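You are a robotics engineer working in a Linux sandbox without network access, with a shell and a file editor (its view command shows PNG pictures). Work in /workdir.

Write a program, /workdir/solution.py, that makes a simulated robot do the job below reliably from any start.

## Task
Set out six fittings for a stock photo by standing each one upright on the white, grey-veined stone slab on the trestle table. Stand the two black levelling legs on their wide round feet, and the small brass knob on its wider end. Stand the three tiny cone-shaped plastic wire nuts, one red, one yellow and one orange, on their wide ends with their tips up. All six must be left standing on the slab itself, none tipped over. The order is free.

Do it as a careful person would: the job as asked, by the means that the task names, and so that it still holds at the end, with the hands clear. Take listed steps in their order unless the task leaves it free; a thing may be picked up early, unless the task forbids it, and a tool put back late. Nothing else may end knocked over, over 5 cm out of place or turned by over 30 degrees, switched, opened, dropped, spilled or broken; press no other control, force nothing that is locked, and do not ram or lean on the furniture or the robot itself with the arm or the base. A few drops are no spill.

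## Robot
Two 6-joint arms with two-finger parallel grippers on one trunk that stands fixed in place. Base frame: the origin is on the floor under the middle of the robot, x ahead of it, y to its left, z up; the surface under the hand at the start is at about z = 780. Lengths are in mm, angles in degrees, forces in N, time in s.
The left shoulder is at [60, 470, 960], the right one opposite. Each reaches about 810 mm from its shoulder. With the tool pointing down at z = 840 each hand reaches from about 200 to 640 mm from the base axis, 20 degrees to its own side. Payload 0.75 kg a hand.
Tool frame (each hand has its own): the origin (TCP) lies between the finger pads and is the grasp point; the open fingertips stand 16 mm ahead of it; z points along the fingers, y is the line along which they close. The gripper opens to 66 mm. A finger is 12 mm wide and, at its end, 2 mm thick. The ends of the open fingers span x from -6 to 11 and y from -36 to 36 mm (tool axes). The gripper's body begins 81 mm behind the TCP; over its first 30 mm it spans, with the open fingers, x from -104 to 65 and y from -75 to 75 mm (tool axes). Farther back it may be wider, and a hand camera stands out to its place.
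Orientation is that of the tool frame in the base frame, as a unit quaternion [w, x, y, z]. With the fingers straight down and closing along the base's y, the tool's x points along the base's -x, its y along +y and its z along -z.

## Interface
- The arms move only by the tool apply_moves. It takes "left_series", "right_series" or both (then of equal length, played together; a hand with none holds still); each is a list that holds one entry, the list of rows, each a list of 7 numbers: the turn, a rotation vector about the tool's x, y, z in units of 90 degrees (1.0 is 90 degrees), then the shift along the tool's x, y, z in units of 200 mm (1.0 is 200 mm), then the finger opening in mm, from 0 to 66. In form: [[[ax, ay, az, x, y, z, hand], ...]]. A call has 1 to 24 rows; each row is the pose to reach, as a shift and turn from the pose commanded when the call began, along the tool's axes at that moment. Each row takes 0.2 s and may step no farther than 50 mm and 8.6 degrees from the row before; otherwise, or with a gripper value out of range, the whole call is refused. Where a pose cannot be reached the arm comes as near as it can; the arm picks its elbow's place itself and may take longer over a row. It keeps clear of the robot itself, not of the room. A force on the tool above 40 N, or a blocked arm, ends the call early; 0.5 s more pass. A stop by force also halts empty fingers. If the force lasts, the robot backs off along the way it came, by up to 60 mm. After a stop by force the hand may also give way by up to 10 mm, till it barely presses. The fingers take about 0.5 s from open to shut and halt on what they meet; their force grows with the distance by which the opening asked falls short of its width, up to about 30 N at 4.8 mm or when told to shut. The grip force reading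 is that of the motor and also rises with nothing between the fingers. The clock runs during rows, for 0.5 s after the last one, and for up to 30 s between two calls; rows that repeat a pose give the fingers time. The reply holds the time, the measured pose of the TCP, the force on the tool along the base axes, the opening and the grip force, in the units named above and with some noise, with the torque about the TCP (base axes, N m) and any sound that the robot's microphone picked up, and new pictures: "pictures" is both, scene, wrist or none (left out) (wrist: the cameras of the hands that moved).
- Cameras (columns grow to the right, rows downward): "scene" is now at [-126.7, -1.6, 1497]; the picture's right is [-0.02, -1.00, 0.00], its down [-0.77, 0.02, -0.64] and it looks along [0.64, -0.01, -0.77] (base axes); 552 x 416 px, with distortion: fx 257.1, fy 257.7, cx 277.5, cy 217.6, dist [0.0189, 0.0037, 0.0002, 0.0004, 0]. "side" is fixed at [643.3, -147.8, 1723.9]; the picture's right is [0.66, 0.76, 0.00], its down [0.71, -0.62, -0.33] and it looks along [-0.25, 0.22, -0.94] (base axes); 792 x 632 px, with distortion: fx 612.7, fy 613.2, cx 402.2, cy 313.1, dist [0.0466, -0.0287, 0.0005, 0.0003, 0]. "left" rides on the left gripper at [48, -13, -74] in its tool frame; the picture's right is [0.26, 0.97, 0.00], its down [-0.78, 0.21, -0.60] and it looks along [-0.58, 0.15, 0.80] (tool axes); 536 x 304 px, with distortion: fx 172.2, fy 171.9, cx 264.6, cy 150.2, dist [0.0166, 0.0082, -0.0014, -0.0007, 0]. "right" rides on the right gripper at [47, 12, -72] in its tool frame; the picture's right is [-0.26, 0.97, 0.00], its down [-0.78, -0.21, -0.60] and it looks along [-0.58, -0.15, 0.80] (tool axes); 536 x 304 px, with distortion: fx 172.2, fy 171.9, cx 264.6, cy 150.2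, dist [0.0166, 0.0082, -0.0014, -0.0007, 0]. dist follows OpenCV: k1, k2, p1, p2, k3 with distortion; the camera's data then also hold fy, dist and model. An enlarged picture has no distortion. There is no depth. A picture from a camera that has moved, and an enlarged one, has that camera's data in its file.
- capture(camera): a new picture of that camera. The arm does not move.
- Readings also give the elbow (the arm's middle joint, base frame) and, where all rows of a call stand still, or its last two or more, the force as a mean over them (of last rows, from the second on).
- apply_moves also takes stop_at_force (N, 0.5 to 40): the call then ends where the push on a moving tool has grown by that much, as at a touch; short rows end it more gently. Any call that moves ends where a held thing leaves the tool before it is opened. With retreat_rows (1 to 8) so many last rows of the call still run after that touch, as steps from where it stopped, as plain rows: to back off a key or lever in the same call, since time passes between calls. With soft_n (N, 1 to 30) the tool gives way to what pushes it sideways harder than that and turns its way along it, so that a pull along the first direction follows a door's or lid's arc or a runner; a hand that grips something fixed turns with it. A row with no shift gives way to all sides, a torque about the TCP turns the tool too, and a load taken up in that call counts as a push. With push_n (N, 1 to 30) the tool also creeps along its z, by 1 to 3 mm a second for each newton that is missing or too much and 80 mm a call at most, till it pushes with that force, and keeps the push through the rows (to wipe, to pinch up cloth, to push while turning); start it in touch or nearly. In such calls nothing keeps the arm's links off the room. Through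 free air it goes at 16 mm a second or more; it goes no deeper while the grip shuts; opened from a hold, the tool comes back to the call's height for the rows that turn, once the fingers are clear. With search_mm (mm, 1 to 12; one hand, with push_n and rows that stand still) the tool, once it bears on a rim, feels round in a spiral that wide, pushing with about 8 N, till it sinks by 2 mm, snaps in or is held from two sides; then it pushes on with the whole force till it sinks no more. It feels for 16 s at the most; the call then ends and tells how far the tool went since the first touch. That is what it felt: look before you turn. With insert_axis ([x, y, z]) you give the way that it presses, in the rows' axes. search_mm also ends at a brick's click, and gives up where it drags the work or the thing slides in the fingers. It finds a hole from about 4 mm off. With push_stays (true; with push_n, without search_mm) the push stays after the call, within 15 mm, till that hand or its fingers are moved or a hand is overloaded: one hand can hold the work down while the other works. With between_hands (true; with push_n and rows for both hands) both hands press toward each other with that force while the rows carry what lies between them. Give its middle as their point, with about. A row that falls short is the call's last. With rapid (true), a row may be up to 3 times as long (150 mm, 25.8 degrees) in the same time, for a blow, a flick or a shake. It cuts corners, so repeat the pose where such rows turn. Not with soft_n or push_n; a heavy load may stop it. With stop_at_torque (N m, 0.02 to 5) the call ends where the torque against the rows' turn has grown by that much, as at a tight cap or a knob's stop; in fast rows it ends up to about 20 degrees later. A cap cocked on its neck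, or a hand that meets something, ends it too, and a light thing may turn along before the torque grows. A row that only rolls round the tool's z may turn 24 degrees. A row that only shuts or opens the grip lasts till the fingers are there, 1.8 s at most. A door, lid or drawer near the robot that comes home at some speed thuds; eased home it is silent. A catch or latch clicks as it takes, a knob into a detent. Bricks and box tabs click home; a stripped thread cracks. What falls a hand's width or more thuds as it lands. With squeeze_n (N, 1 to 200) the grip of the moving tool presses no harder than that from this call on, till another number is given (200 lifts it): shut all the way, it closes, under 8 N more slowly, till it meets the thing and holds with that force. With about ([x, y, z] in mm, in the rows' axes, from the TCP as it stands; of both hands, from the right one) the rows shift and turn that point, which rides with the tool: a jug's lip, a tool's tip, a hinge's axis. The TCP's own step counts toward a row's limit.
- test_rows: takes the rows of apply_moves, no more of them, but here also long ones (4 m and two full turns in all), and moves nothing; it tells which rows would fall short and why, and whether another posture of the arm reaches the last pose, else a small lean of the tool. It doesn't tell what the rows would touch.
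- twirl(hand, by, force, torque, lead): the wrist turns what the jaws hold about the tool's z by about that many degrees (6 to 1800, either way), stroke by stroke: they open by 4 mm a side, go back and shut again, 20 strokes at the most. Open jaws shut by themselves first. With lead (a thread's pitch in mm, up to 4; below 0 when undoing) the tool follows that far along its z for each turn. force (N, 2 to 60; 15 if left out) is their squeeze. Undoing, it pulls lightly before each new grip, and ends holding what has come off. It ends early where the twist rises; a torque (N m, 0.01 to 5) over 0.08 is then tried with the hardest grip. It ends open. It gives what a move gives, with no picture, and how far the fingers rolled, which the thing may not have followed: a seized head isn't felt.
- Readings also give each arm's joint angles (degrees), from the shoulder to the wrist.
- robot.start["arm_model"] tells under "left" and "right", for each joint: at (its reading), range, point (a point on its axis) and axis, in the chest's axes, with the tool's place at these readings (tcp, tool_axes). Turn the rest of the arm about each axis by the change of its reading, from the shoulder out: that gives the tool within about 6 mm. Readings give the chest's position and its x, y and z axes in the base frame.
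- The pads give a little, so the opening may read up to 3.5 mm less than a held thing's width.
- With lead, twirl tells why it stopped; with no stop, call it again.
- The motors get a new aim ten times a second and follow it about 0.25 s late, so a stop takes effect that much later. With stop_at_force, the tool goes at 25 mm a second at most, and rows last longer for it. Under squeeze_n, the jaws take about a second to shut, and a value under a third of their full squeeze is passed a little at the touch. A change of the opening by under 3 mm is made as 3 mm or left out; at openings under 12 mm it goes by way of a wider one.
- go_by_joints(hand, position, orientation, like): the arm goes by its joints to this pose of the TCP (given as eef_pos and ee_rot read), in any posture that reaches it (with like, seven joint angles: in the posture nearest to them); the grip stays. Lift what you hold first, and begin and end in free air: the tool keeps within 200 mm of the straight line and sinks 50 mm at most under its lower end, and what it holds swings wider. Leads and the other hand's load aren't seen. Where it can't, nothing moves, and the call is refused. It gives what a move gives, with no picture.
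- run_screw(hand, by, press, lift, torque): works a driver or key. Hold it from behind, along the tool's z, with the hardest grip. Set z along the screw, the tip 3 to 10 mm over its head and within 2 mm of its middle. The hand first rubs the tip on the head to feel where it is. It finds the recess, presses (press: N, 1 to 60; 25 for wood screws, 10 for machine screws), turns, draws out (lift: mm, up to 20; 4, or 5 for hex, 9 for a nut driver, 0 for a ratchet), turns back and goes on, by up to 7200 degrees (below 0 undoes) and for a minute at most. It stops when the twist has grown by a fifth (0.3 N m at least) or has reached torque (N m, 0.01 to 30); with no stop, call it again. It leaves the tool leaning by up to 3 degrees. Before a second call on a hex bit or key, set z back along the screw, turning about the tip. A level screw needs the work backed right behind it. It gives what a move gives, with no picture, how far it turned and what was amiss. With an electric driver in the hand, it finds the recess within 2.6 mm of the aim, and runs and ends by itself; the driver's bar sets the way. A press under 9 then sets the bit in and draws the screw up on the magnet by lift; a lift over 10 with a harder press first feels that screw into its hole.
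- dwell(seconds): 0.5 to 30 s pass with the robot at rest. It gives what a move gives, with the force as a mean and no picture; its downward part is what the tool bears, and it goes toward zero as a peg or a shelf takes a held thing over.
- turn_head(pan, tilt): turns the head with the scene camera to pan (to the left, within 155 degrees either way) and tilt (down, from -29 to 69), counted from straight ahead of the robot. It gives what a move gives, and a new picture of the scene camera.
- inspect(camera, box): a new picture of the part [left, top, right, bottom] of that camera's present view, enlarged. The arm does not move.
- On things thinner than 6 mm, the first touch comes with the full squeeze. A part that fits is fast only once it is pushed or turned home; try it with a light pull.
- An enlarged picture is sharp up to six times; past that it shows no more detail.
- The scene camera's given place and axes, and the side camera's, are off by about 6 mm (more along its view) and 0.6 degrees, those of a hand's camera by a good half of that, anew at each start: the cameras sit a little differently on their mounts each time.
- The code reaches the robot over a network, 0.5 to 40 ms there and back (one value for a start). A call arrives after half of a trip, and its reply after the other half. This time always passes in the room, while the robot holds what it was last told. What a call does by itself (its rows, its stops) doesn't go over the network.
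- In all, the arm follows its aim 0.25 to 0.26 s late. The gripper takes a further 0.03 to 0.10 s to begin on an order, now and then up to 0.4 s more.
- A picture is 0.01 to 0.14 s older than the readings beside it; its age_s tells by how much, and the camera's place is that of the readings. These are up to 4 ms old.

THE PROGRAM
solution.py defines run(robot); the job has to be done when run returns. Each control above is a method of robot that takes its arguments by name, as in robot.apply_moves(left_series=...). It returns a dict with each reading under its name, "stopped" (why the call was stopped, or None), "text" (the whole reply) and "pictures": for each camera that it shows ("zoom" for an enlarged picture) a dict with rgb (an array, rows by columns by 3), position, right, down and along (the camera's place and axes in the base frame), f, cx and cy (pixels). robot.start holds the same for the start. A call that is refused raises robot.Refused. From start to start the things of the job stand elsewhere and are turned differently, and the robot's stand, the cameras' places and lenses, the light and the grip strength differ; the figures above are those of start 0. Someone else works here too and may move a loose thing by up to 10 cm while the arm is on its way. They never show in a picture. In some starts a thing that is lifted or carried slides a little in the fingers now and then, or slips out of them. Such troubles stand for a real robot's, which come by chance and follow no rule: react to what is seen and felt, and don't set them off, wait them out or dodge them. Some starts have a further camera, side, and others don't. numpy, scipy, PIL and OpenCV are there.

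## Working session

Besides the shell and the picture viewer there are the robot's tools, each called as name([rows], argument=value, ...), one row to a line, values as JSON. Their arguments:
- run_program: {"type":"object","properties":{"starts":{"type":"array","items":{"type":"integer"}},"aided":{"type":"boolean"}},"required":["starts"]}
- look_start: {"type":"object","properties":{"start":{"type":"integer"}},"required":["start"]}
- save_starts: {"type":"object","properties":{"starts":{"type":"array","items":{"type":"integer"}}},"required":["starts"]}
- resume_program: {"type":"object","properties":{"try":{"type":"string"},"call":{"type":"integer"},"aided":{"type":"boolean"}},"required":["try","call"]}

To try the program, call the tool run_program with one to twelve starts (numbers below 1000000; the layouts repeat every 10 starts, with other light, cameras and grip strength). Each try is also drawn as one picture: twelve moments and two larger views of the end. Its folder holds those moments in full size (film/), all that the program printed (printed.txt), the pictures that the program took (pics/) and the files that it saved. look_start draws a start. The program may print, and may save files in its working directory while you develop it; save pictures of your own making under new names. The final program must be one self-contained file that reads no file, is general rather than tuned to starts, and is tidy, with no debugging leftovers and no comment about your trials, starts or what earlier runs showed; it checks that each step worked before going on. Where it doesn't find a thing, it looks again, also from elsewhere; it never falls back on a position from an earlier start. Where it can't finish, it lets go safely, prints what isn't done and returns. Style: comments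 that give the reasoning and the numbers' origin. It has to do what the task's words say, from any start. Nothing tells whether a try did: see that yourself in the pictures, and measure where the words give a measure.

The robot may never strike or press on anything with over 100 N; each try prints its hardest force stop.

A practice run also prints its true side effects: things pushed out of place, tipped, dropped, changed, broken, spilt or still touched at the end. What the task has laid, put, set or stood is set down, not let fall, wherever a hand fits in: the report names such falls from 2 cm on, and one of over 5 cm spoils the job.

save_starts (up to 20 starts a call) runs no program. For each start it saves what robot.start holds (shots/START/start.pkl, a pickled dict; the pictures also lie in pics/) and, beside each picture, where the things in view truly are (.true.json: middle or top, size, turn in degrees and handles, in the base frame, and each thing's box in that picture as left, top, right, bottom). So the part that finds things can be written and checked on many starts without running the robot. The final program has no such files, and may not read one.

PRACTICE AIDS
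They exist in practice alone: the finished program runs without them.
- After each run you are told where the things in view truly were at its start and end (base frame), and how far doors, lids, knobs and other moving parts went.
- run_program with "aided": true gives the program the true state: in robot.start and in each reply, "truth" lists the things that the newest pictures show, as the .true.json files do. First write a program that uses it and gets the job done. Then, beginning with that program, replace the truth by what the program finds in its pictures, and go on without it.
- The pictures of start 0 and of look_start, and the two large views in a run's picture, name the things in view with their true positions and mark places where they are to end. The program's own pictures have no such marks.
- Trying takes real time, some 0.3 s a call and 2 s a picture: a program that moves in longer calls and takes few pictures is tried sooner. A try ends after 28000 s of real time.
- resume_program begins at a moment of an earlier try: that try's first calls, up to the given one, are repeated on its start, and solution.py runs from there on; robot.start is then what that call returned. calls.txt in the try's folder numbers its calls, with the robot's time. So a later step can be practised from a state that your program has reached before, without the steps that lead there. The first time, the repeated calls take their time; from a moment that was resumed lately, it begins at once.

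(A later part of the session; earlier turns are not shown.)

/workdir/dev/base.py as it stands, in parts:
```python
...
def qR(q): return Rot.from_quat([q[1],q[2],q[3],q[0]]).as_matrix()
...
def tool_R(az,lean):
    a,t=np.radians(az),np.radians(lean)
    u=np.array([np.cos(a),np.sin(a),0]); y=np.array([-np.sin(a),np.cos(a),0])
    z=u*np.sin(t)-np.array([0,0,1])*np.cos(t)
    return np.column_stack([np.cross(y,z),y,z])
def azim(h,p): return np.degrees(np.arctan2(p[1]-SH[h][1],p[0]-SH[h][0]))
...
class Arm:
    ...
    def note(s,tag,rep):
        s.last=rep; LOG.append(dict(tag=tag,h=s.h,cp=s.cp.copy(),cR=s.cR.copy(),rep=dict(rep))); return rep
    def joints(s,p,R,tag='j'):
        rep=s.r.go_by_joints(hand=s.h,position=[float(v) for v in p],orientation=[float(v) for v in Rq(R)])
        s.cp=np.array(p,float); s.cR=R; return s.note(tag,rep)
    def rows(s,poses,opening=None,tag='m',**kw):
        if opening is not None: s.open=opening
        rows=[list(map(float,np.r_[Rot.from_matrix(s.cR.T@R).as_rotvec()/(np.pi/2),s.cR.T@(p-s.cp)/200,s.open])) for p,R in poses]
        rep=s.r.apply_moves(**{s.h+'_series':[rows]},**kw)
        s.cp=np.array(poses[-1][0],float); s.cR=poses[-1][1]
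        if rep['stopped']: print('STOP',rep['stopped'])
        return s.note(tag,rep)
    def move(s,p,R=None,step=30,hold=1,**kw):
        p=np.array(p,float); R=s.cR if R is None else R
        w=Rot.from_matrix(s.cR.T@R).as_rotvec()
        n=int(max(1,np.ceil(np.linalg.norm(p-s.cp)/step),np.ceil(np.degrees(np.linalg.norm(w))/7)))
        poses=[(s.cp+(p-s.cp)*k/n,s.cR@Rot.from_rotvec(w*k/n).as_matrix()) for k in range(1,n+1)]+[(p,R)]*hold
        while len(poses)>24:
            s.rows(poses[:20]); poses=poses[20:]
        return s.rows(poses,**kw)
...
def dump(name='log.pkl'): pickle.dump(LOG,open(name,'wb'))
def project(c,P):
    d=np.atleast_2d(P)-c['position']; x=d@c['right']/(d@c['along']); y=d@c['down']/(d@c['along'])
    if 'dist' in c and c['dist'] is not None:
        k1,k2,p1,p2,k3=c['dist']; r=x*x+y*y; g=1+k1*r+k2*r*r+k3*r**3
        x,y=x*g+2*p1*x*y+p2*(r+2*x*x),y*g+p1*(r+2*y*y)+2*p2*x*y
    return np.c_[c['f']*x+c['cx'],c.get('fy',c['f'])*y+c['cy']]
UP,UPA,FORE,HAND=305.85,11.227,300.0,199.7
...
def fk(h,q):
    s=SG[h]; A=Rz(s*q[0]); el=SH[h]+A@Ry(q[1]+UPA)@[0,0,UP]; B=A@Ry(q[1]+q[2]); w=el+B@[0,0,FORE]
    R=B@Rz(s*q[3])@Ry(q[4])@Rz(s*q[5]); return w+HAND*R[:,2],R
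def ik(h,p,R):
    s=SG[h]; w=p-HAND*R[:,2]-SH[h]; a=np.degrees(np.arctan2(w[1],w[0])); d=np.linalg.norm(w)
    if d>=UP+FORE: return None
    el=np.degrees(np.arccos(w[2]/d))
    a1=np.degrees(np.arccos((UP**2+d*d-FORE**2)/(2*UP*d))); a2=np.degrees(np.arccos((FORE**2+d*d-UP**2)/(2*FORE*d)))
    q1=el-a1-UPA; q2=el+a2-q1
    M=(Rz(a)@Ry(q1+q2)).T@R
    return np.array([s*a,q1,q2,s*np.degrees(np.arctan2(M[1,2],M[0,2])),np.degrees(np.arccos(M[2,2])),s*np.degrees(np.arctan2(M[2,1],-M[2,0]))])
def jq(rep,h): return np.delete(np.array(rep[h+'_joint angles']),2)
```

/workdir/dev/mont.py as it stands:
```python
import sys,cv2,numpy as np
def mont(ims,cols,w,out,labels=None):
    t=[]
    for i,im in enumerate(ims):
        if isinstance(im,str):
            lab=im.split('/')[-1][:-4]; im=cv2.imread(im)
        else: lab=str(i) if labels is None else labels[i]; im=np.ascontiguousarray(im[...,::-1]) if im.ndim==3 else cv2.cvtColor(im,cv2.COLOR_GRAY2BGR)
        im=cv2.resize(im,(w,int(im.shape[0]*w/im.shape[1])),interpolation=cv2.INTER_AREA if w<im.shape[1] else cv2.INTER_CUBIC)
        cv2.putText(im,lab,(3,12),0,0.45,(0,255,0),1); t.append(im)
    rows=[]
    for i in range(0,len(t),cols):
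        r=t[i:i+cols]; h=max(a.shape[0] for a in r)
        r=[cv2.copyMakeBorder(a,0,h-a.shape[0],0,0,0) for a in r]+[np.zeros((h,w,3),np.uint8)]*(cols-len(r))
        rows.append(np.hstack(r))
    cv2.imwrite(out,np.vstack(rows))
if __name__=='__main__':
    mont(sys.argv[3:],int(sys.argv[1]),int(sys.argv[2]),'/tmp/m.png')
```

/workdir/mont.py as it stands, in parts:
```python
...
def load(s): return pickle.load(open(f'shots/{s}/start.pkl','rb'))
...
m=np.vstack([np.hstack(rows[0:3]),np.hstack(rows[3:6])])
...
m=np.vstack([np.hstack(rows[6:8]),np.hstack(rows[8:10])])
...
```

```bash
cd /workdir; cat dev/base.py > solution.py; cat >> solution.py <<'E'
def run(robot):
    A={h:Arm(robot,h) for h in ('left','right')}
    park={h:fk(h,[-10,-15,100,0,70,0]) for h in A}
    for h in A: A[h].joints(*park[h],tag='park')
    a=A['left']
    rep=robot.turn_head(pan=0,tilt=48); a.note('head',rep)
    for u in (130,230,330,430):
        for v in (160,240):
            a.note('tile',robot.inspect(camera='scene',box=[u-55,v-42,u+55,v+42]))
    for h,s in (('right',-1),('left',1)):
        a=A[h]
        first=True
        for x,y,z,lean in [(350,150,1000,0),(350,0,960,0),(350,-50,960,20),(420,50,930,20),(480,150,930,0),(480,150,930,20),(480,150,930,35),(480,250,930,20),(560,100,930,35),(560,100,910,35),(560,0,910,40),(600,200,910,30),(400,100,910,30),(400,100,960,10)]:
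            P=[x,s*y,z]; R=tool_R(azim(h,P),lean)
            if first: a.joints(P,R); first=False
            a.move(P,R,pictures='wrist',tag='view')
        P=[480,s*150,1000]; a.move(P,tool_R(azim(h,P),30))
        q0=ik(h,a.cp,a.cR)
        for j in range(6):
            for d in [1,2,3,4,3,2,1,0,-1,-2,-3,-4,-3,-2,-1,0]:
                q=q0.copy(); q[j]+=d*(0.7 if j not in(1,2) else 1.2); a.rows([fk(h,q)],tag='loop%d'%j)
        for k in range(4): a.note('dwell',robot.dwell(seconds=3))
        a.joints(*park[h],tag='park')
    dump()
E
```

```text
(no output)
```

run_program(starts=[0,3,8], aided=true)

```text
start 0: the program ran to its end; ended at 229 s after 245 calls; force stops 0; side effects: none; picture: runs/003_start0/film.png
truly, at the start (base frame, mm): levelling leg middle [432.0, 266.0, 825.0], turned 84.0 degrees; quartz sample slab middle [613.0, 82.0, 790.0], turned -83.0 degrees; levelling leg middle [638.0, 380.0, 825.0], turned -98.0 degrees; brass cabinet knob middle [525.0, -192.0, 794.0], turned -102.0 degrees; red wire nut middle [463.0, 133.0, 792.0], turned 146.0 degrees; yellow wire nut middle [435.0, 20.0, 792.0], turned -162.0 degrees; orange wire nut middle [427.0, -58.0, 792.0], turned 23.0 degrees; magazine slide middle [390.0, 569.0, 816.0], slid to 0.0 (shut 0.0, open 125.0); safety nose middle [519.0, 536.0, 810.0], slid to -0.0 (shut 0.0, open 6.0); strip of brads middle [419.0, 570.0, 810.0], turned 90.0 degrees; magazine catch middle [324.0, 581.0, 816.0], turned to -0.0 degrees (shut 0.0, open 90.0); nailer magazine middle [410.0, 569.0, 795.0], slid to -0.0 (shut 0.0, open 0.0)
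truly, at the end (base frame, mm): levelling leg middle [432.0, 266.0, 825.0], turned 84.0 degrees; quartz sample slab middle [613.0, 82.0, 790.0], turned -83.0 degrees; levelling leg middle [638.0, 380.0, 825.0], turned -98.0 degrees; brass cabinet knob middle [525.0, -192.0, 794.0], turned -102.0 degrees; red wire nut middle [463.0, 133.0, 792.0], turned 146.0 degrees; yellow wire nut middle [435.0, 20.0, 792.0], turned -162.0 degrees; orange wire nut middle [427.0, -58.0, 792.0], turned 23.0 degrees; magazine slide middle [390.0, 569.0, 816.0], slid to 0.0 (shut 0.0, open 125.0); magazine catch middle [324.0, 581.0, 816.0], turned to -0.0 degrees (shut 0.0, open 90.0); safety nose middle [519.0, 536.0, 810.0], slid to -0.0 (shut 0.0, open 6.0); air hose coupler middle [348.0, 700.0, 854.0], turned -90.0 degrees; nailer magazine middle [410.0, 569.0, 795.0], slid to -0.0 (shut 0.0, open 0.0); air coupler lock sleeve middle [348.0, 700.0, 853.0], turned to 0.0 degrees (shut 0.0, open 60.0); nailer trigger middle [466.0, 660.0, 809.0], slid to -0.0 (shut 0.0, open 6.0); brad nailer middle [439.0, 638.0, 808.0], turned -90.0 degrees
truly, parts that move: magazine slide slides from 0 (shut) to 125 (open) mm: 0 at the start, 0 to 0 on the way, 0 at the end; safety nose slides from 0 (shut) to 6 (open) mm: -0 at the start, -0 to -0 on the way, -0 at the end; magazine catch turns from 0 (shut) to 90 (open) degrees: -0 at the start, -0 to -0 on the way, -0 at the end; nailer magazine slides from 0 (shut) to 0 (open) mm: -0 at the start, -0 to -0 on the way, -0 at the end; air coupler lock sleeve turns from 0 (shut) to 60 (open) degrees: 0 at the start, 0 to 0 on the way, 0 at the end; nailer trigger slides from 0 (shut) to 6 (open) mm: -0 at the start, -0 to -0 on the way,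 -0 at the end; orbit sander battery latch turns from 0 (shut) to 22 (open) degrees: 0 at the start, 0 to 0 on the way, 0 at the end

start 3: the program ran to its end; ended at 222 s after 245 calls; force stops 0; side effects: none; picture: runs/003_start3/film.png
truly, at the start (base frame, mm): levelling leg middle [434.0, 77.0, 825.0], turned 59.0 degrees; quartz sample slab middle [663.0, 97.0, 790.0], turned 92.0 degrees; levelling leg middle [419.0, 275.0, 825.0], turned 160.0 degrees; brass cabinet knob middle [563.0, -219.0, 794.0], turned 3.0 degrees; red wire nut middle [325.0, 38.0, 792.0], turned -16.0 degrees; yellow wire nut middle [438.0, -120.0, 792.0], turned 13.0 degrees; orange wire nut middle [324.0, -103.0, 792.0], turned -116.0 degrees; safety nose middle [519.0, 536.0, 810.0], slid to -0.0 (shut 0.0, open 6.0); spare strip of brads middle [700.0, 350.0, 782.0], turned -180.0 degrees; magazine slide middle [390.0, 569.0, 816.0], slid to 0.0 (shut 0.0, open 125.0); strip of brads middle [419.0, 570.0, 810.0], turned 90.0 degrees; nailer magazine middle [409.0, 569.0, 795.0], slid to -0.0 (shut 0.0, open 0.0); magazine catch middle [324.0, 581.0, 816.0], turned to -0.0 degrees (shut 0.0, open 90.0)
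truly, at the end (base frame, mm): levelling leg middle [434.0, 77.0, 825.0], turned 59.0 degrees; quartz sample slab middle [663.0, 97.0, 790.0], turned 92.0 degrees; levelling leg middle [419.0, 275.0, 825.0], turned 160.0 degrees; brass cabinet knob middle [563.0, -219.0, 794.0], turned 3.0 degrees; red wire nut middle [325.0, 38.0, 792.0], turned -16.0 degrees; yellow wire nut middle [438.0, -120.0, 792.0], turned 13.0 degrees; orange wire nut middle [324.0, -103.0, 792.0], turned -116.0 degrees; magazine slide middle [390.0, 569.0, 816.0], slid to 0.0 (shut 0.0, open 125.0); magazine catch middle [324.0, 581.0, 816.0], turned to -0.0 degrees (shut 0.0, open 90.0); air hose coupler middle [348.0, 700.0, 854.0], turned -90.0 degrees; nailer magazine middle [409.0, 569.0, 795.0], slid to -0.0 (shut 0.0, open 0.0); air coupler lock sleeve middle [348.0, 700.0, 853.0], turned to 0.0 degrees (shut 0.0, open 60.0); nailer trigger middle [466.0, 660.0, 809.0], slid to -0.0 (shut 0.0, open 6.0); brad nailer middle [439.0, 638.0, 808.0], turned -90.0 degrees
truly, parts that move: safety nose slides from 0 (shut) to 6 (open) mm: -0 at the start, -0 to -0 on the way, -0 at the end; magazine slide slides from 0 (shut) to 125 (open) mm: 0 at the start, 0 to 0 on the way, 0 at the end; nailer magazine slides from 0 (shut) to 0 (open) mm: -0 at the start, -0 to -0 on the way, -0 at the end; magazine catch turns from 0 (shut) to 90 (open) degrees: -0 at the start, -0 to -0 on the way, -0 at the end; air coupler lock sleeve turns from 0 (shut) to 60 (open) degrees: 0 at the start, 0 to 0 on the way, 0 at the end; nailer trigger slides from 0 (shut) to 6 (open) mm: -0 at the start, -0 to -0 on the way, -0 at the end; orbit sander battery latch turns from 0 (shut) to 22 (open) degrees: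 0 at the start, 0 to 0 on the way, 0 at the end; orbit sander switch turns from -25 (shut) to 25 (open) degrees: -25 at the start, -25 to -25 on the way, -25 at the end

start 8: the program ran to its end; ended at 230 s after 245 calls; force stops 0; side effects: none; picture: runs/003_start8/film.png
truly, at the start (base frame, mm): levelling leg middle [366.0, 64.0, 825.0], turned 76.0 degrees; quartz sample slab middle [661.0, -86.0, 790.0], turned 84.0 degrees; levelling leg middle [476.0, 187.0, 825.0], turned -98.0 degrees; brass cabinet knob middle [536.0, -375.0, 794.0], turned -108.0 degrees; red wire nut middle [469.0, -261.0, 792.0], turned 137.0 degrees; yellow wire nut middle [490.0, -359.0, 792.0], turned 148.0 degrees; orange wire nut middle [345.0, -185.0, 792.0], turned 163.0 degrees
truly, at the end (base frame, mm): levelling leg middle [366.0, 64.0, 825.0], turned 76.0 degrees; quartz sample slab middle [661.0, -86.0, 790.0], turned 84.0 degrees; levelling leg middle [476.0, 187.0, 825.0], turned -98.0 degrees; brass cabinet knob middle [536.0, -375.0, 794.0], turned -108.0 degrees; red wire nut middle [469.0, -261.0, 792.0], turned 137.0 degrees; yellow wire nut middle [490.0, -359.0, 792.0], turned 148.0 degrees; orange wire nut middle [345.0, -185.0, 792.0], turned 163.0 degrees; air hose coupler middle [348.0, 550.0, 854.0], turned -90.0 degrees; air coupler lock sleeve middle [348.0, 550.0, 853.0], turned to 0.0 degrees (shut 0.0, open 60.0); nailer trigger middle [466.0, 510.0, 809.0], slid to -0.0 (shut 0.0, open 6.0); brad nailer middle [439.0, 488.0, 808.0], turned -90.0 degrees; magazine slide middle [390.0, 419.0, 816.0], slid to 0.0 (shut 0.0, open 125.0); magazine catch middle [324.0, 431.0, 816.0], turned to -0.0 degrees (shut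 0.0, open 90.0); nailer magazine middle [410.0, 419.0, 795.0], slid to -0.0 (shut 0.0, open 0.0)
truly, parts that move: air coupler lock sleeve turns from 0 (shut) to 60 (open) degrees: 0 at the start, 0 to 0 on the way, 0 at the end; nailer trigger slides from 0 (shut) to 6 (open) mm: -0 at the start, -0 to -0 on the way, -0 at the end; magazine slide slides from 0 (shut) to 125 (open) mm: 0 at the start, 0 to 0 on the way, 0 at the end; magazine catch turns from 0 (shut) to 90 (open) degrees: -0 at the start, -0 to -0 on the way, -0 at the end; nailer magazine slides from 0 (shut) to 0 (open) mm: -0 at the start, -0 to -0 on the way, -0 at the end; safety nose slides from 0 (shut) to 6 (open) mm: -0 at the start, -0 to -0 on the way, -0 at the end; orbit sander battery latch turns from 0 (shut) to 22 (open) degrees: 0 at the start, 0 to 0 on the way, 0 at the end; orbit sander switch turns from -25 (shut) to 25 (open) degrees: -25 at the start, -25 to -25 on the way, -25 at the end
```

```bash
cd /workdir; python3 -c "import matplotlib" ; cat > /tmp/t.py <<'E'
import sys; sys.path.insert(0,'dev')
from base import *
from mont import mont
np.set_printoptions(precision=2,suppress=True,linewidth=200)
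def rq(r,h): return ik(h,np.array(r[h+'_eef_pos']),qR(r[h+'_ee_rot']))
for s in (0,3,8):
  L=pickle.load(open(f'runs/003_start{s}/log.pkl','rb'))
  for h in ('right','left'):
    print(s,h)
    for j in range(6):
        E=[e for e in L if e['h']==h and e['tag']=='loop%d'%j]
        print('  j',j,np.array([(ik(h,e['cp'],e['cR'])-jq(e['rep'],h))[j] for e in E]).round(1))
    if s==0: print([ (e['rep']['t'],e['rep'][h+'_eef_pos']) for e in L if e['h']==h and e['tag']=='dwell'])
L=pickle.load(open(f'runs/003_start0/log.pkl','rb'))
mont([e['rep']['pictures']['scene']['rgb'] for e in L if e['tag']=='head']+[e['rep']['pictures']['zoom']['rgb'] for e in L if e['tag']=='tile'],3,552,'/tmp/m.png')
E
python3 /tmp/t.py
```

```text
0 right
  j 0 [-0.1  0.   0.   0.  -0.3 -0.3 -0.3 -0.3 -0.3 -0.2 -0.4 -0.2  0.1  0.1  0.1  0.1]
  j 1 [-0.8 -0.2 -0.3 -0.1 -1.3 -2.5 -2.6 -2.6 -2.5 -2.7 -2.6 -2.5 -1.2 -0.4 -0.3 -0.4]
  j 2 [ 0.2  0.4  0.6  0.3 -0.6 -1.1 -0.6 -0.8 -0.8 -0.5 -0.9 -0.4  0.2  0.2  0.5  0.4]
  j 3 [ 0.1  0.1  0.3 -0.  -0.1 -0.3  0.  -0.6 -0.1  0.2 -0.2  0.1  0.3  0.2  0.4  0.3]
  j 4 [-0.2 -0.1  0.3  0.  -0.7 -0.2 -0.5 -0.9 -0.2 -0.3 -0.6 -0.5 -0.1 -0.1  0.6  0.2]
  j 5 [ 0.3  0.   0.2  0.5 -0.3  0.2  0.  -0.1  0.1  0.  -0.1 -0.1  0.3  0.4  0.1  0.3]
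[(105.0, [479.5, -150.1, 989.8]), (108.6, [479.5, -150.2, 989.5]), (112.1, [479.4, -150.1, 989.2]), (115.6, [479.3, -150.1, 989.1])]
0 left
  j 0 [ 0.   0.1  0.1  0.2 -0.2 -0.1 -0.2 -0.3 -0.1 -0.1 -0.2 -0.2  0.3  0.3  0.3  0.1]
  j 1 [-0.8 -0.2 -0.2 -0.3 -1.5 -2.5 -2.6 -2.5 -2.6 -2.5 -2.5 -2.5 -1.3 -0.2 -0.5 -0.3]
  j 2 [ 0.3  0.4  0.5  0.4 -0.4 -0.8 -0.7 -1.  -1.  -0.7 -0.9 -0.8  0.2 -0.  -0.   0.4]
  j 3 [ 0.6  0.3  0.2  0.1  0.  -0.1 -0.2  0.   0.1 -0.4 -0.4 -0.   0.2  0.2  0.3  0.4]
  j 4 [-0.1  0.2  0.2  0.  -0.5 -0.5 -0.6 -0.5 -0.4 -0.6 -0.3 -0.2  0.5  0.1  0.4 -0.1]
  j 5 [ 0.4  0.3  0.2  0.  -0.2 -0.1 -0.2  0.   0.  -0.1  0.   0.   0.4  0.8  0.6  0.4]
[(216.9, [479.4, 149.9, 991.3]), (220.4, [479.5, 150.0, 991.1]), (224.0, [479.4, 150.2, 990.7]), (227.5, [479.6, 150.3, 990.4])]
3 right
  j 0 [ 0.3  0.2  0.2  0.1 -0.3 -0.5 -0.4 -0.3 -0.4 -0.2 -0.3 -0.2  0.   0.   0.2  0. ]
  j 1 [-0.7 -0.4 -0.4 -0.6 -1.9 -2.8 -2.5 -2.7 -2.5 -2.5 -2.3 -2.5 -1.3 -0.5 -0.6 -0.4]
  j 2 [ 0.5  0.3  0.3  0.7 -0.5 -0.4 -0.8 -0.8 -0.9 -0.6 -0.6 -0.6  0.4  0.2  0.5  0.6]
  j 3 [ 0.1  0.4  0.2  0.4  0.3 -0.3 -0.5 -0.6 -0.3 -0.2  0.2 -0.2 -0.   0.2  0.3  0.2]
  j 4 [ 0.3  0.  -0.3  0.2 -0.4 -0.5 -0.9 -0.8 -0.8 -0.8 -0.1 -0.2  0.4 -0.1  0.3  0.2]
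  j 5 [ 0.6  0.2  0.4 -0.1 -0.3 -0.3 -0.2 -0.2 -0.3 -0.3  0.2  0.   0.4  0.1  0.4  0.5]
3 left
  j 0 [ 0.1  0.1  0.3  0.1 -0.1 -0.4 -0.2 -0.2 -0.2 -0.3 -0.3 -0.2  0.   0.1  0.1  0.2]
  j 1 [-0.8 -0.  -0.  -0.2 -1.4 -2.6 -2.7 -2.8 -2.5 -2.6 -2.4 -2.7 -1.3 -0.3 -0.5 -0.2]
  j 2 [ 0.3 -0.1  0.3  0.2 -0.6 -0.9 -0.7 -0.7 -0.7 -0.8 -0.4 -0.7 -0.2  0.1  0.3  0.3]
  j 3 [ 0.  -0.3  0.   0.3  0.1  0.  -0.1 -0.3 -0.3 -0.1 -0.2 -0.4 -0.1 -0.1  0.5  0.3]
  j 4 [ 0.1  0.   0.1  0.1 -0.7 -0.8 -0.5 -0.7 -0.7 -0.7 -0.6 -0.5 -0.2  0.3  0.1 -0.3]
  j 5 [ 0.1  0.2  0.3  0.5 -0.2 -0.3 -0.1 -0.3 -0.3 -0.3 -0.2 -0.3  0.   0.2  0.4  0. ]
8 right
  j 0 [ 0.2  0.2  0.   0.  -0.2  0.  -0.1 -0.3 -0.2 -0.3 -0.2 -0.3  0.   0.1  0.2  0.1]
  j 1 [-1.  -0.3 -0.1 -0.2 -1.4 -2.5 -2.7 -2.7 -2.6 -2.8 -2.6 -2.8 -1.6 -0.4 -0.2 -0.1]
  j 2 [ 0.2  0.4  0.2  0.3 -0.7 -0.8 -0.5 -0.6 -0.8 -0.4 -0.6 -0.9 -0.1  0.1  0.3  0.1]
  j 3 [ 0.1  0.  -0.1  0.5  0.1 -0.3 -0.2  0.  -0.1 -0.3 -0.  -0.4 -0.   0.2  0.2  0.3]
  j 4 [ 0.1 -0.1  0.3  0.2 -0.6 -0.9 -0.9 -0.1 -0.7 -0.6 -0.6 -0.3  0.   0.4  0.1 -0.1]
  j 5 [ 0.4  0.1  0.5  0.3  0.2 -0.1 -0.2 -0.2 -0.3  0.1 -0.1 -0.2 -0.3  0.   0.5  0.1]
8 left
  j 0 [-0.1  0.2  0.1  0.1 -0.3 -0.4 -0.4 -0.3 -0.4 -0.3 -0.3 -0.3  0.1  0.1  0.2  0.1]
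  j 1 [-0.7 -0.2 -0.2 -0.2 -1.4 -2.5 -2.7 -2.4 -2.5 -2.3 -2.4 -2.4 -1.1 -0.2 -0.1 -0.1]
  j 2 [ 0.3  0.2  0.3  0.2 -0.5 -0.4 -0.4 -0.4 -0.6 -0.5 -0.9 -0.5  0.5  0.3  0.3 -0. ]
  j 3 [ 0.   0.5  0.4  0.4  0.2 -0.2 -0.2 -0.3 -0.2 -0.1 -0.2 -0.3 -0.1  0.2  0.3  0.1]
  j 4 [ 0.4  0.4  0.2 -0.1 -0.3 -0.4 -0.7 -0.6 -0.8 -0.6 -0.8 -0.5  0.2  0.  -0.3  0.3]
  j 5 [ 0.2  0.6  0.4  0.1  0.  -0.2 -0.1 -0.1  0.   0.1  0.  -0.1  0.3  0.8  0.7  0.4]Traceback (most recent call last):
  File "<string>", line 1, in <module>
    import matplotlib
ModuleNotFoundError: No module named 'matplotlib'
```

View /tmp/m.png

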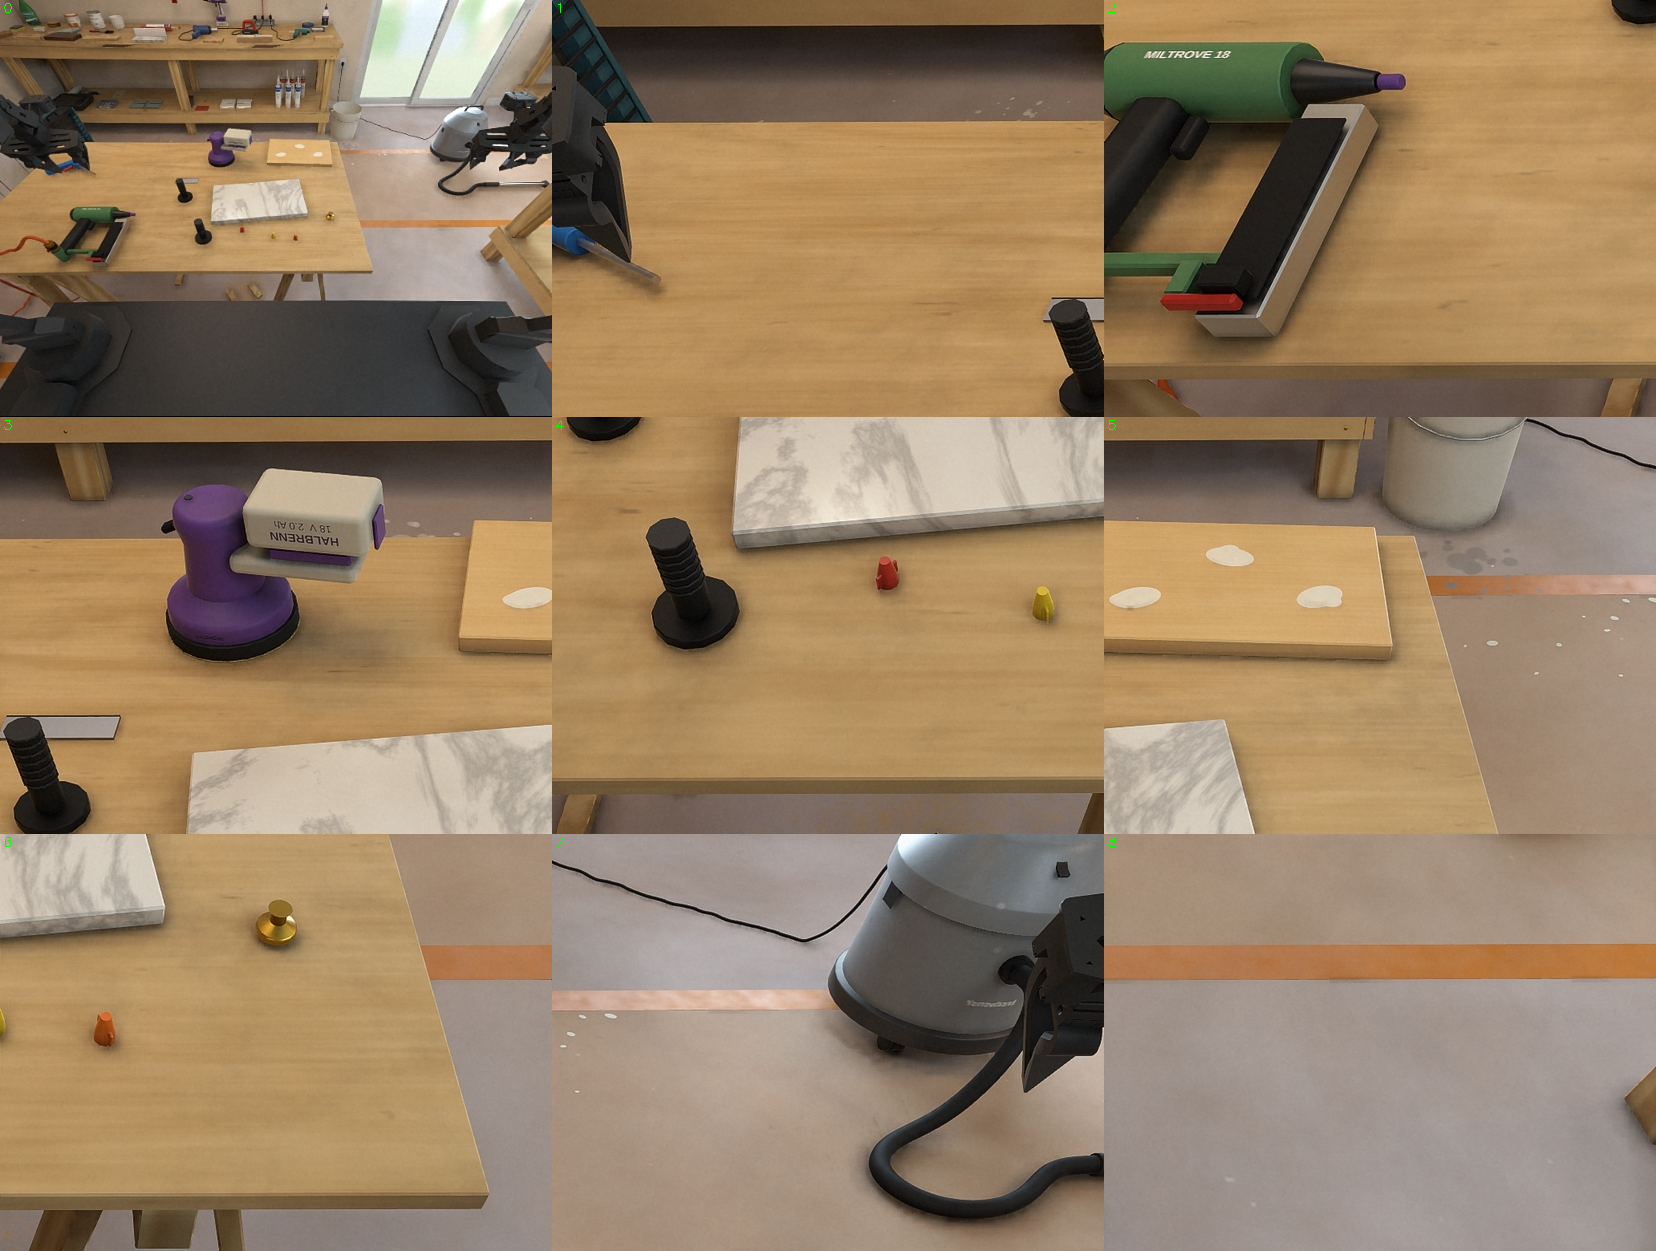

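```bash
cd /workdir; cat > dev/truth.py <<'E'
import json,glob,numpy as np
def truth(s):
    seen={}
    for f in glob.glob(f'/workdir/shots/{s%10}/pics/*.true.json')+glob.glob(f'/workdir/shots/{s%10+10}/pics/*.true.json'):
        for t in json.load(open(f))['things']: seen[(t['name'],tuple(t['centre']))]=t
    K={'levelling leg':'leg','brass cabinet knob':'knob','red wire nut':'red','yellow wire nut':'yellow','orange wire nut':'orange','quartz sample slab':'slab'}
    return [(K[n],np.array(c),t['yaw']) for (n,c),t in sorted(seen.items()) if n in K]
def slab_corners(s,z=800):
    _,c,yaw=[t for t in truth(s) if t[0]=='slab'][0]; a=np.radians(yaw); u=np.array([np.cos(a),np.sin(a),0]); v=np.array([-u[1],u[0],0])
    return np.array([[c[0],c[1],z]+i*180*u+j*100*v for i,j in((1,1),(1,-1),(-1,-1),(-1,1))])
E
cat > /tmp/t.py <<'E'
import sys; sys.path.insert(0,'dev')
from base import *
from mont import mont
from truth import *
s=3
L=pickle.load(open(f'runs/003_start{s}/log.pkl','rb'))
ims=[]
for e in [e for e in L if e['tag']=='view'][::2][:12]:
    c=e['rep']['pictures'][e['h']]; im=c['rgb'].copy()
    for n,p,y in truth(s):
        if n!='slab' and (p-c['position'])@c['along']>10:
            u=project(c,p)[0]; cv2.circle(im,tuple(int(v) for v in u),3,(0,255,255),1)
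    cv2.polylines(im,[project(c,slab_corners(s)).astype(np.int32)],True,(0,255,255))
    ims.append(im)
mont(ims,3,536,'/tmp/m.png')
E
python3 /tmp/t.py
```

```text
(no output)
```

View /tmp/m.png

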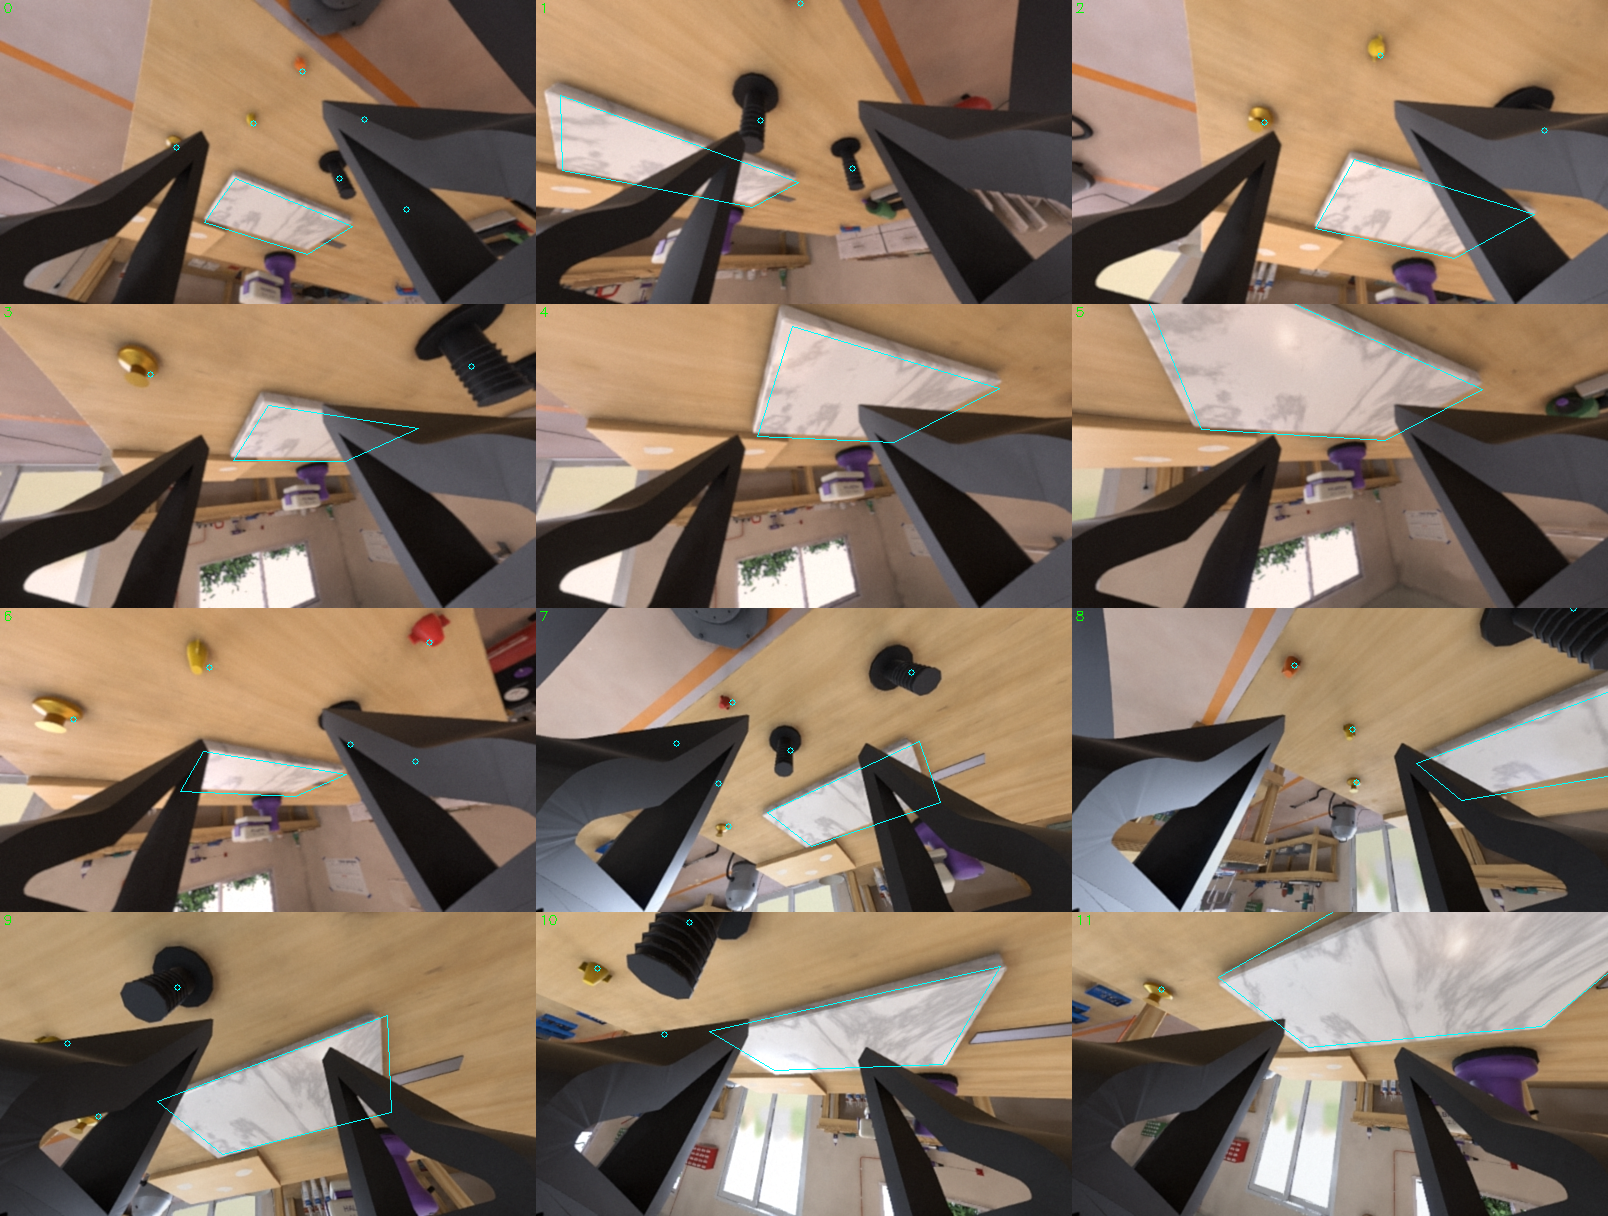

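```bash
cd /workdir; cat > /tmp/t.py <<'E'
import sys; sys.path.insert(0,'dev')
from base import *
from mont import mont
np.set_printoptions(precision=2,suppress=True,linewidth=200)
ims=[]
for s in range(20):
    d=pickle.load(open(f'shots/{s}/start.pkl','rb')); o=''
    for h in ('left','right'):
        c=d['pictures'][h]; R=qR(d[h+'_ee_rot']); p=np.array(d[h+'_eef_pos'])
        o+=f" | {(R.T@(c['position']-p)).round(0)} {R.T@c['along']} {c['f']} {c['cx']} {c['cy']}"
    print(s,o, d['pictures']['scene']['position'],d['chest position'])
    c=d['pictures']['right']; im=c['rgb'].copy()
    for y in (-33,33):
        for x in (-6,6):
            u=project(c,p+R@[x,y,16])[0]; cv2.circle(im,tuple(int(round(v)) for v in u),1,(0,255,255),1)
    ims.append(im)
mont(ims[:12],4,400,'/tmp/m.png')
E
python3 /tmp/t.py
```

```text
0  | [ 48. -12. -74.] [-0.58  0.15  0.8 ] 172.2 264.6 150.2 | [ 47.  13. -72.] [-0.58 -0.15  0.8 ] 172.2 264.6 150.2 [-126.7   -1.6 1497. ] [0.1, -0.2, 960.0]
1  | [ 48. -13. -73.] [-0.58  0.15  0.8 ] 172.2 264.6 150.2 | [ 49.  13. -75.] [-0.58 -0.15  0.8 ] 172.2 264.6 150.2 [-128.4   26.  1500.7] [0.0, -0.0, 960.1]
2  | [ 47. -12. -72.] [-0.58  0.15  0.8 ] 172.2 264.6 150.2 | [ 49.  13. -75.] [-0.58 -0.15  0.8 ] 172.2 264.6 150.2 [-134.     0.7 1488. ] [-0.1, 0.0, 960.2]
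3  | [ 49. -13. -73.] [-0.58  0.15  0.8 ] 172.2 264.6 150.2 | [ 48.  13. -74.] [-0.58 -0.15  0.8 ] 172.2 264.6 150.2 [-127.3    3.3 1496.3] [0.1, 0.1, 960.0]
4  | [ 49. -13. -73.] [-0.58  0.15  0.8 ] 172.2 264.6 150.2 | [ 49.  13. -74.] [-0.58 -0.15  0.8 ] 172.2 264.6 150.2 [-126.9   -6.2 1497. ] [0.1, -0.1, 960.1]
5  | [ 48. -12. -74.] [-0.58  0.15  0.8 ] 172.2 264.6 150.2 | [ 49.  13. -74.] [-0.58 -0.15  0.8 ] 172.2 264.6 150.2 [-127.1   14.  1498.1] [-0.1, 0.0, 960.0]
6  | [ 49. -13. -74.] [-0.58  0.15  0.8 ] 172.2 264.6 150.2 | [ 48.  13. -75.] [-0.58 -0.15  0.8 ] 172.2 264.6 150.2 [-119.5    4.2 1508.9] [-0.0, 0.1, 960.0]
7  | [ 48. -12. -73.] [-0.58  0.15  0.8 ] 172.2 264.6 150.2 | [ 49.  13. -75.] [-0.58 -0.15  0.8 ] 172.2 264.6 150.2 [-124.1    5.7 1501.1] [0.2, 0.1, 960.1]
8  | [ 49. -12. -73.] [-0.58  0.15  0.8 ] 172.2 264.6 150.2 | [ 49.  12. -75.] [-0.58 -0.15  0.8 ] 172.2 264.6 150.2 [-117.3   -4.1 1513.1] [-0.0, -0.0, 959.9]
9  | [ 49. -12. -74.] [-0.58  0.15  0.8 ] 172.2 264.6 150.2 | [ 49.  12. -74.] [-0.58 -0.15  0.8 ] 172.2 264.6 150.2 [-129.7   20.4 1496.5] [-0.1, -0.1, 960.0]
10  | [ 48. -13. -73.] [-0.58  0.15  0.8 ] 172.2 264.6 150.2 | [ 49.  13. -75.] [-0.58 -0.15  0.8 ] 172.2 264.6 150.2 [-116.1   10.6 1505. ] [0.0, -0.1, 960.1]
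11  | [ 49. -13. -74.] [-0.58  0.15  0.8 ] 172.2 264.6 150.2 | [ 48.  13. -74.] [-0.58 -0.15  0.8 ] 172.2 264.6 150.2 [-127.5   28.  1502.9] [-0.0, -0.1, 960.0]
12  | [ 48. -14. -74.] [-0.58  0.15  0.8 ] 172.2 264.6 150.2 | [ 48.  13. -74.] [-0.58 -0.15  0.8 ] 172.2 264.6 150.2 [-140.9   21.4 1484.4] [0.0, -0.1, 959.9]
13  | [ 48. -13. -74.] [-0.58  0.15  0.8 ] 172.2 264.6 150.2 | [ 49.  13. -75.] [-0.58 -0.15  0.8 ] 172.2 264.6 150.2 [-125.8   -3.5 1498.3] [0.0, 0.0, 960.2]
14  | [ 48. -13. -74.] [-0.58  0.15  0.8 ] 172.2 264.6 150.2 | [ 49.  13. -75.] [-0.58 -0.15  0.8 ] 172.2 264.6 150.2 [-125.7   15.  1500.4] [0.1, 0.0, 960.0]
15  | [ 49. -13. -74.] [-0.58  0.15  0.8 ] 172.2 264.6 150.2 | [ 49.  13. -75.] [-0.58 -0.15  0.8 ] 172.2 264.6 150.2 [-135.1   28.9 1493.3] [0.1, 0.1, 960.0]
16  | [ 49. -12. -74.] [-0.57  0.15  0.8 ] 172.2 264.6 150.2 | [ 49.  13. -75.] [-0.58 -0.15  0.8 ] 172.2 264.6 150.2 [-131.2   -5.7 1491.5] [-0.1, 0.1, 960.0]
17  | [ 48. -13. -74.] [-0.58  0.15  0.8 ] 172.2 264.6 150.2 | [ 48.  14. -75.] [-0.58 -0.15  0.8 ] 172.2 264.6 150.2 [-121.9    8.5 1505. ] [-0.0, -0.0, 959.9]
18  | [ 49. -13. -73.] [-0.58  0.16  0.8 ] 172.2 264.6 150.2 | [ 49.  12. -75.] [-0.58 -0.15  0.8 ] 172.2 264.6 150.2 [-132.5  -20.7 1493.1] [0.1, -0.0, 959.9]
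19  | [ 48. -13. -74.] [-0.58  0.15  0.8 ] 172.2 264.6 150.2 | [ 48.  13. -74.] [-0.58 -0.15  0.8 ] 172.2 264.6 150.2 [-137.2   15.1 1486.3] [0.1, -0.0, 960.0]
```

View /tmp/m.png

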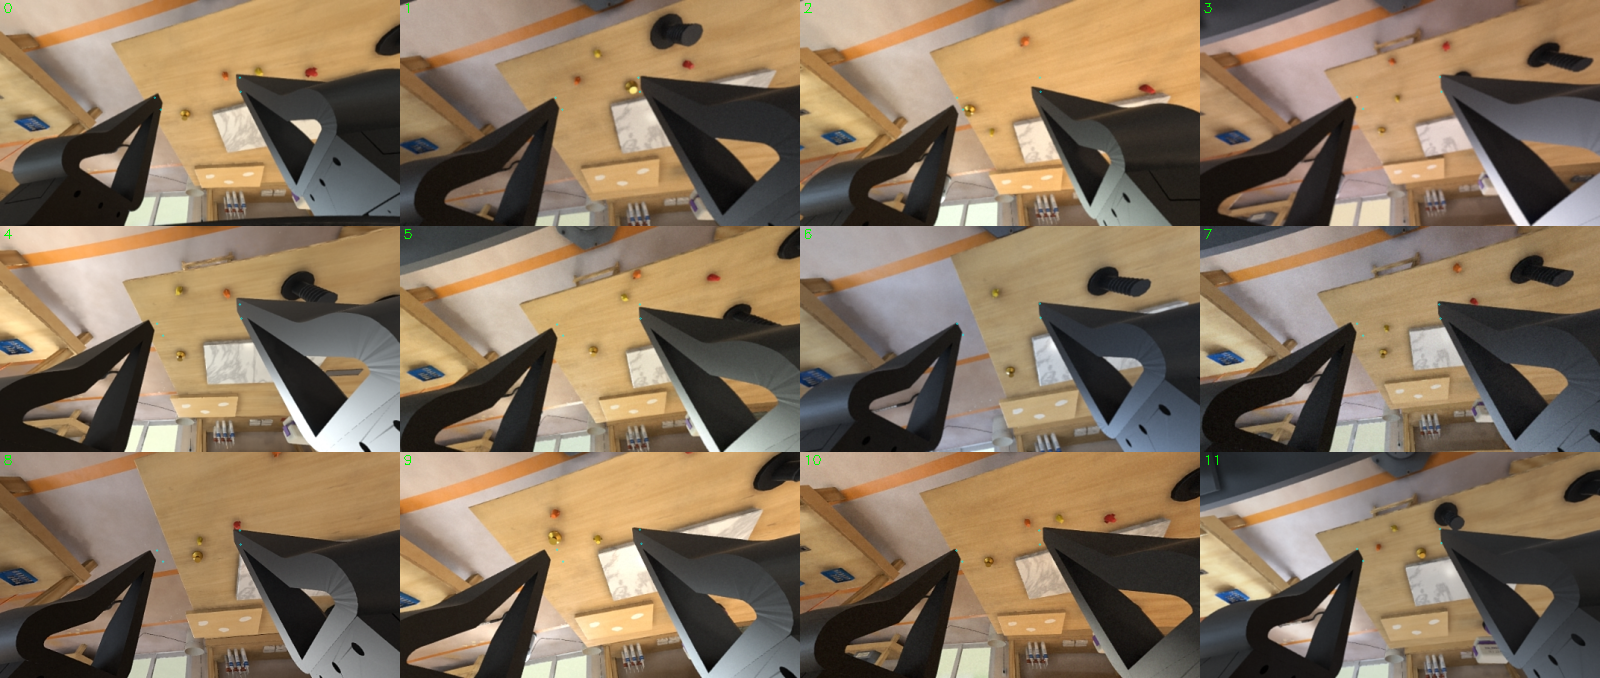

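```bash
cd /workdir; cat > /tmp/t.py <<'E'
import sys; sys.path.insert(0,'dev')
from base import *
np.set_printoptions(precision=3,suppress=True,linewidth=200)
D=[]
for s in (0,3,8):
  L=pickle.load(open(f'runs/003_start{s}/log.pkl','rb'))
  for h in ('right','left'):
    prev=None
    for e in L:
        if e['h']!=h or e['tag'] not in ('view','m','j','park') and not e['tag'].startswith('loop'): continue
        qc=ik(h,e['cp'],e['cR']); q=jq(e['rep'],h)
        if prev is not None: D.append((qc,q,q-prev,e['tag']=='view'))
        prev=q
for j in range(6):
    X=[];Y=[]
    for qc,q,dq,v in D:
        if abs(dq[j])>0.6 and v:
            r=np.radians; a=np.sin(r(q[1]+UPA)); b=np.sin(r(q[1]+q[2])); c=np.sin(r(q[1]+q[2]+q[4])); sg=np.sign(dq[j])
            X.append({1:[sg,a,b,c,sg*a],2:[sg,b,c],4:[sg,c,1]}.get(j,[sg,1])); Y.append(qc[j]-q[j])
    X=np.array(X);Y=np.array(Y); w=np.linalg.lstsq(X,Y,rcond=None)[0]; print(j,len(Y),w,(Y-X@w).std())
E
python3 /tmp/t.py
```

```text
0 54 [ 0.151 -0.029] 0.0893092816051743
1 78 [ 0.585 -1.365 -0.396 -0.451  0.908] 0.16815069571898977
2 72 [ 0.387 -0.673  0.642] 0.3562225649763152Traceback (most recent call last):
  File "/tmp/t.py", line 20, in <module>
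    X=np.array(X);Y=np.array(Y); w=np.linalg.lstsq(X,Y,rcond=None)[0]; print(j,len(Y),w,(Y-X@w).std())
                                   ~~~~~~~~~~~~~~~^^^^^^^^^^^^^^^^
    _assert_2d(a, b)
    ~~~~~~~~~~^^^^^^
    raise LinAlgError('%d-dimensional array given. Array must be '
            'two-dimensional' % a.ndim)
numpy.linalg.LinAlgError: 1-dimensional array given. Array must be two-dimensional
```

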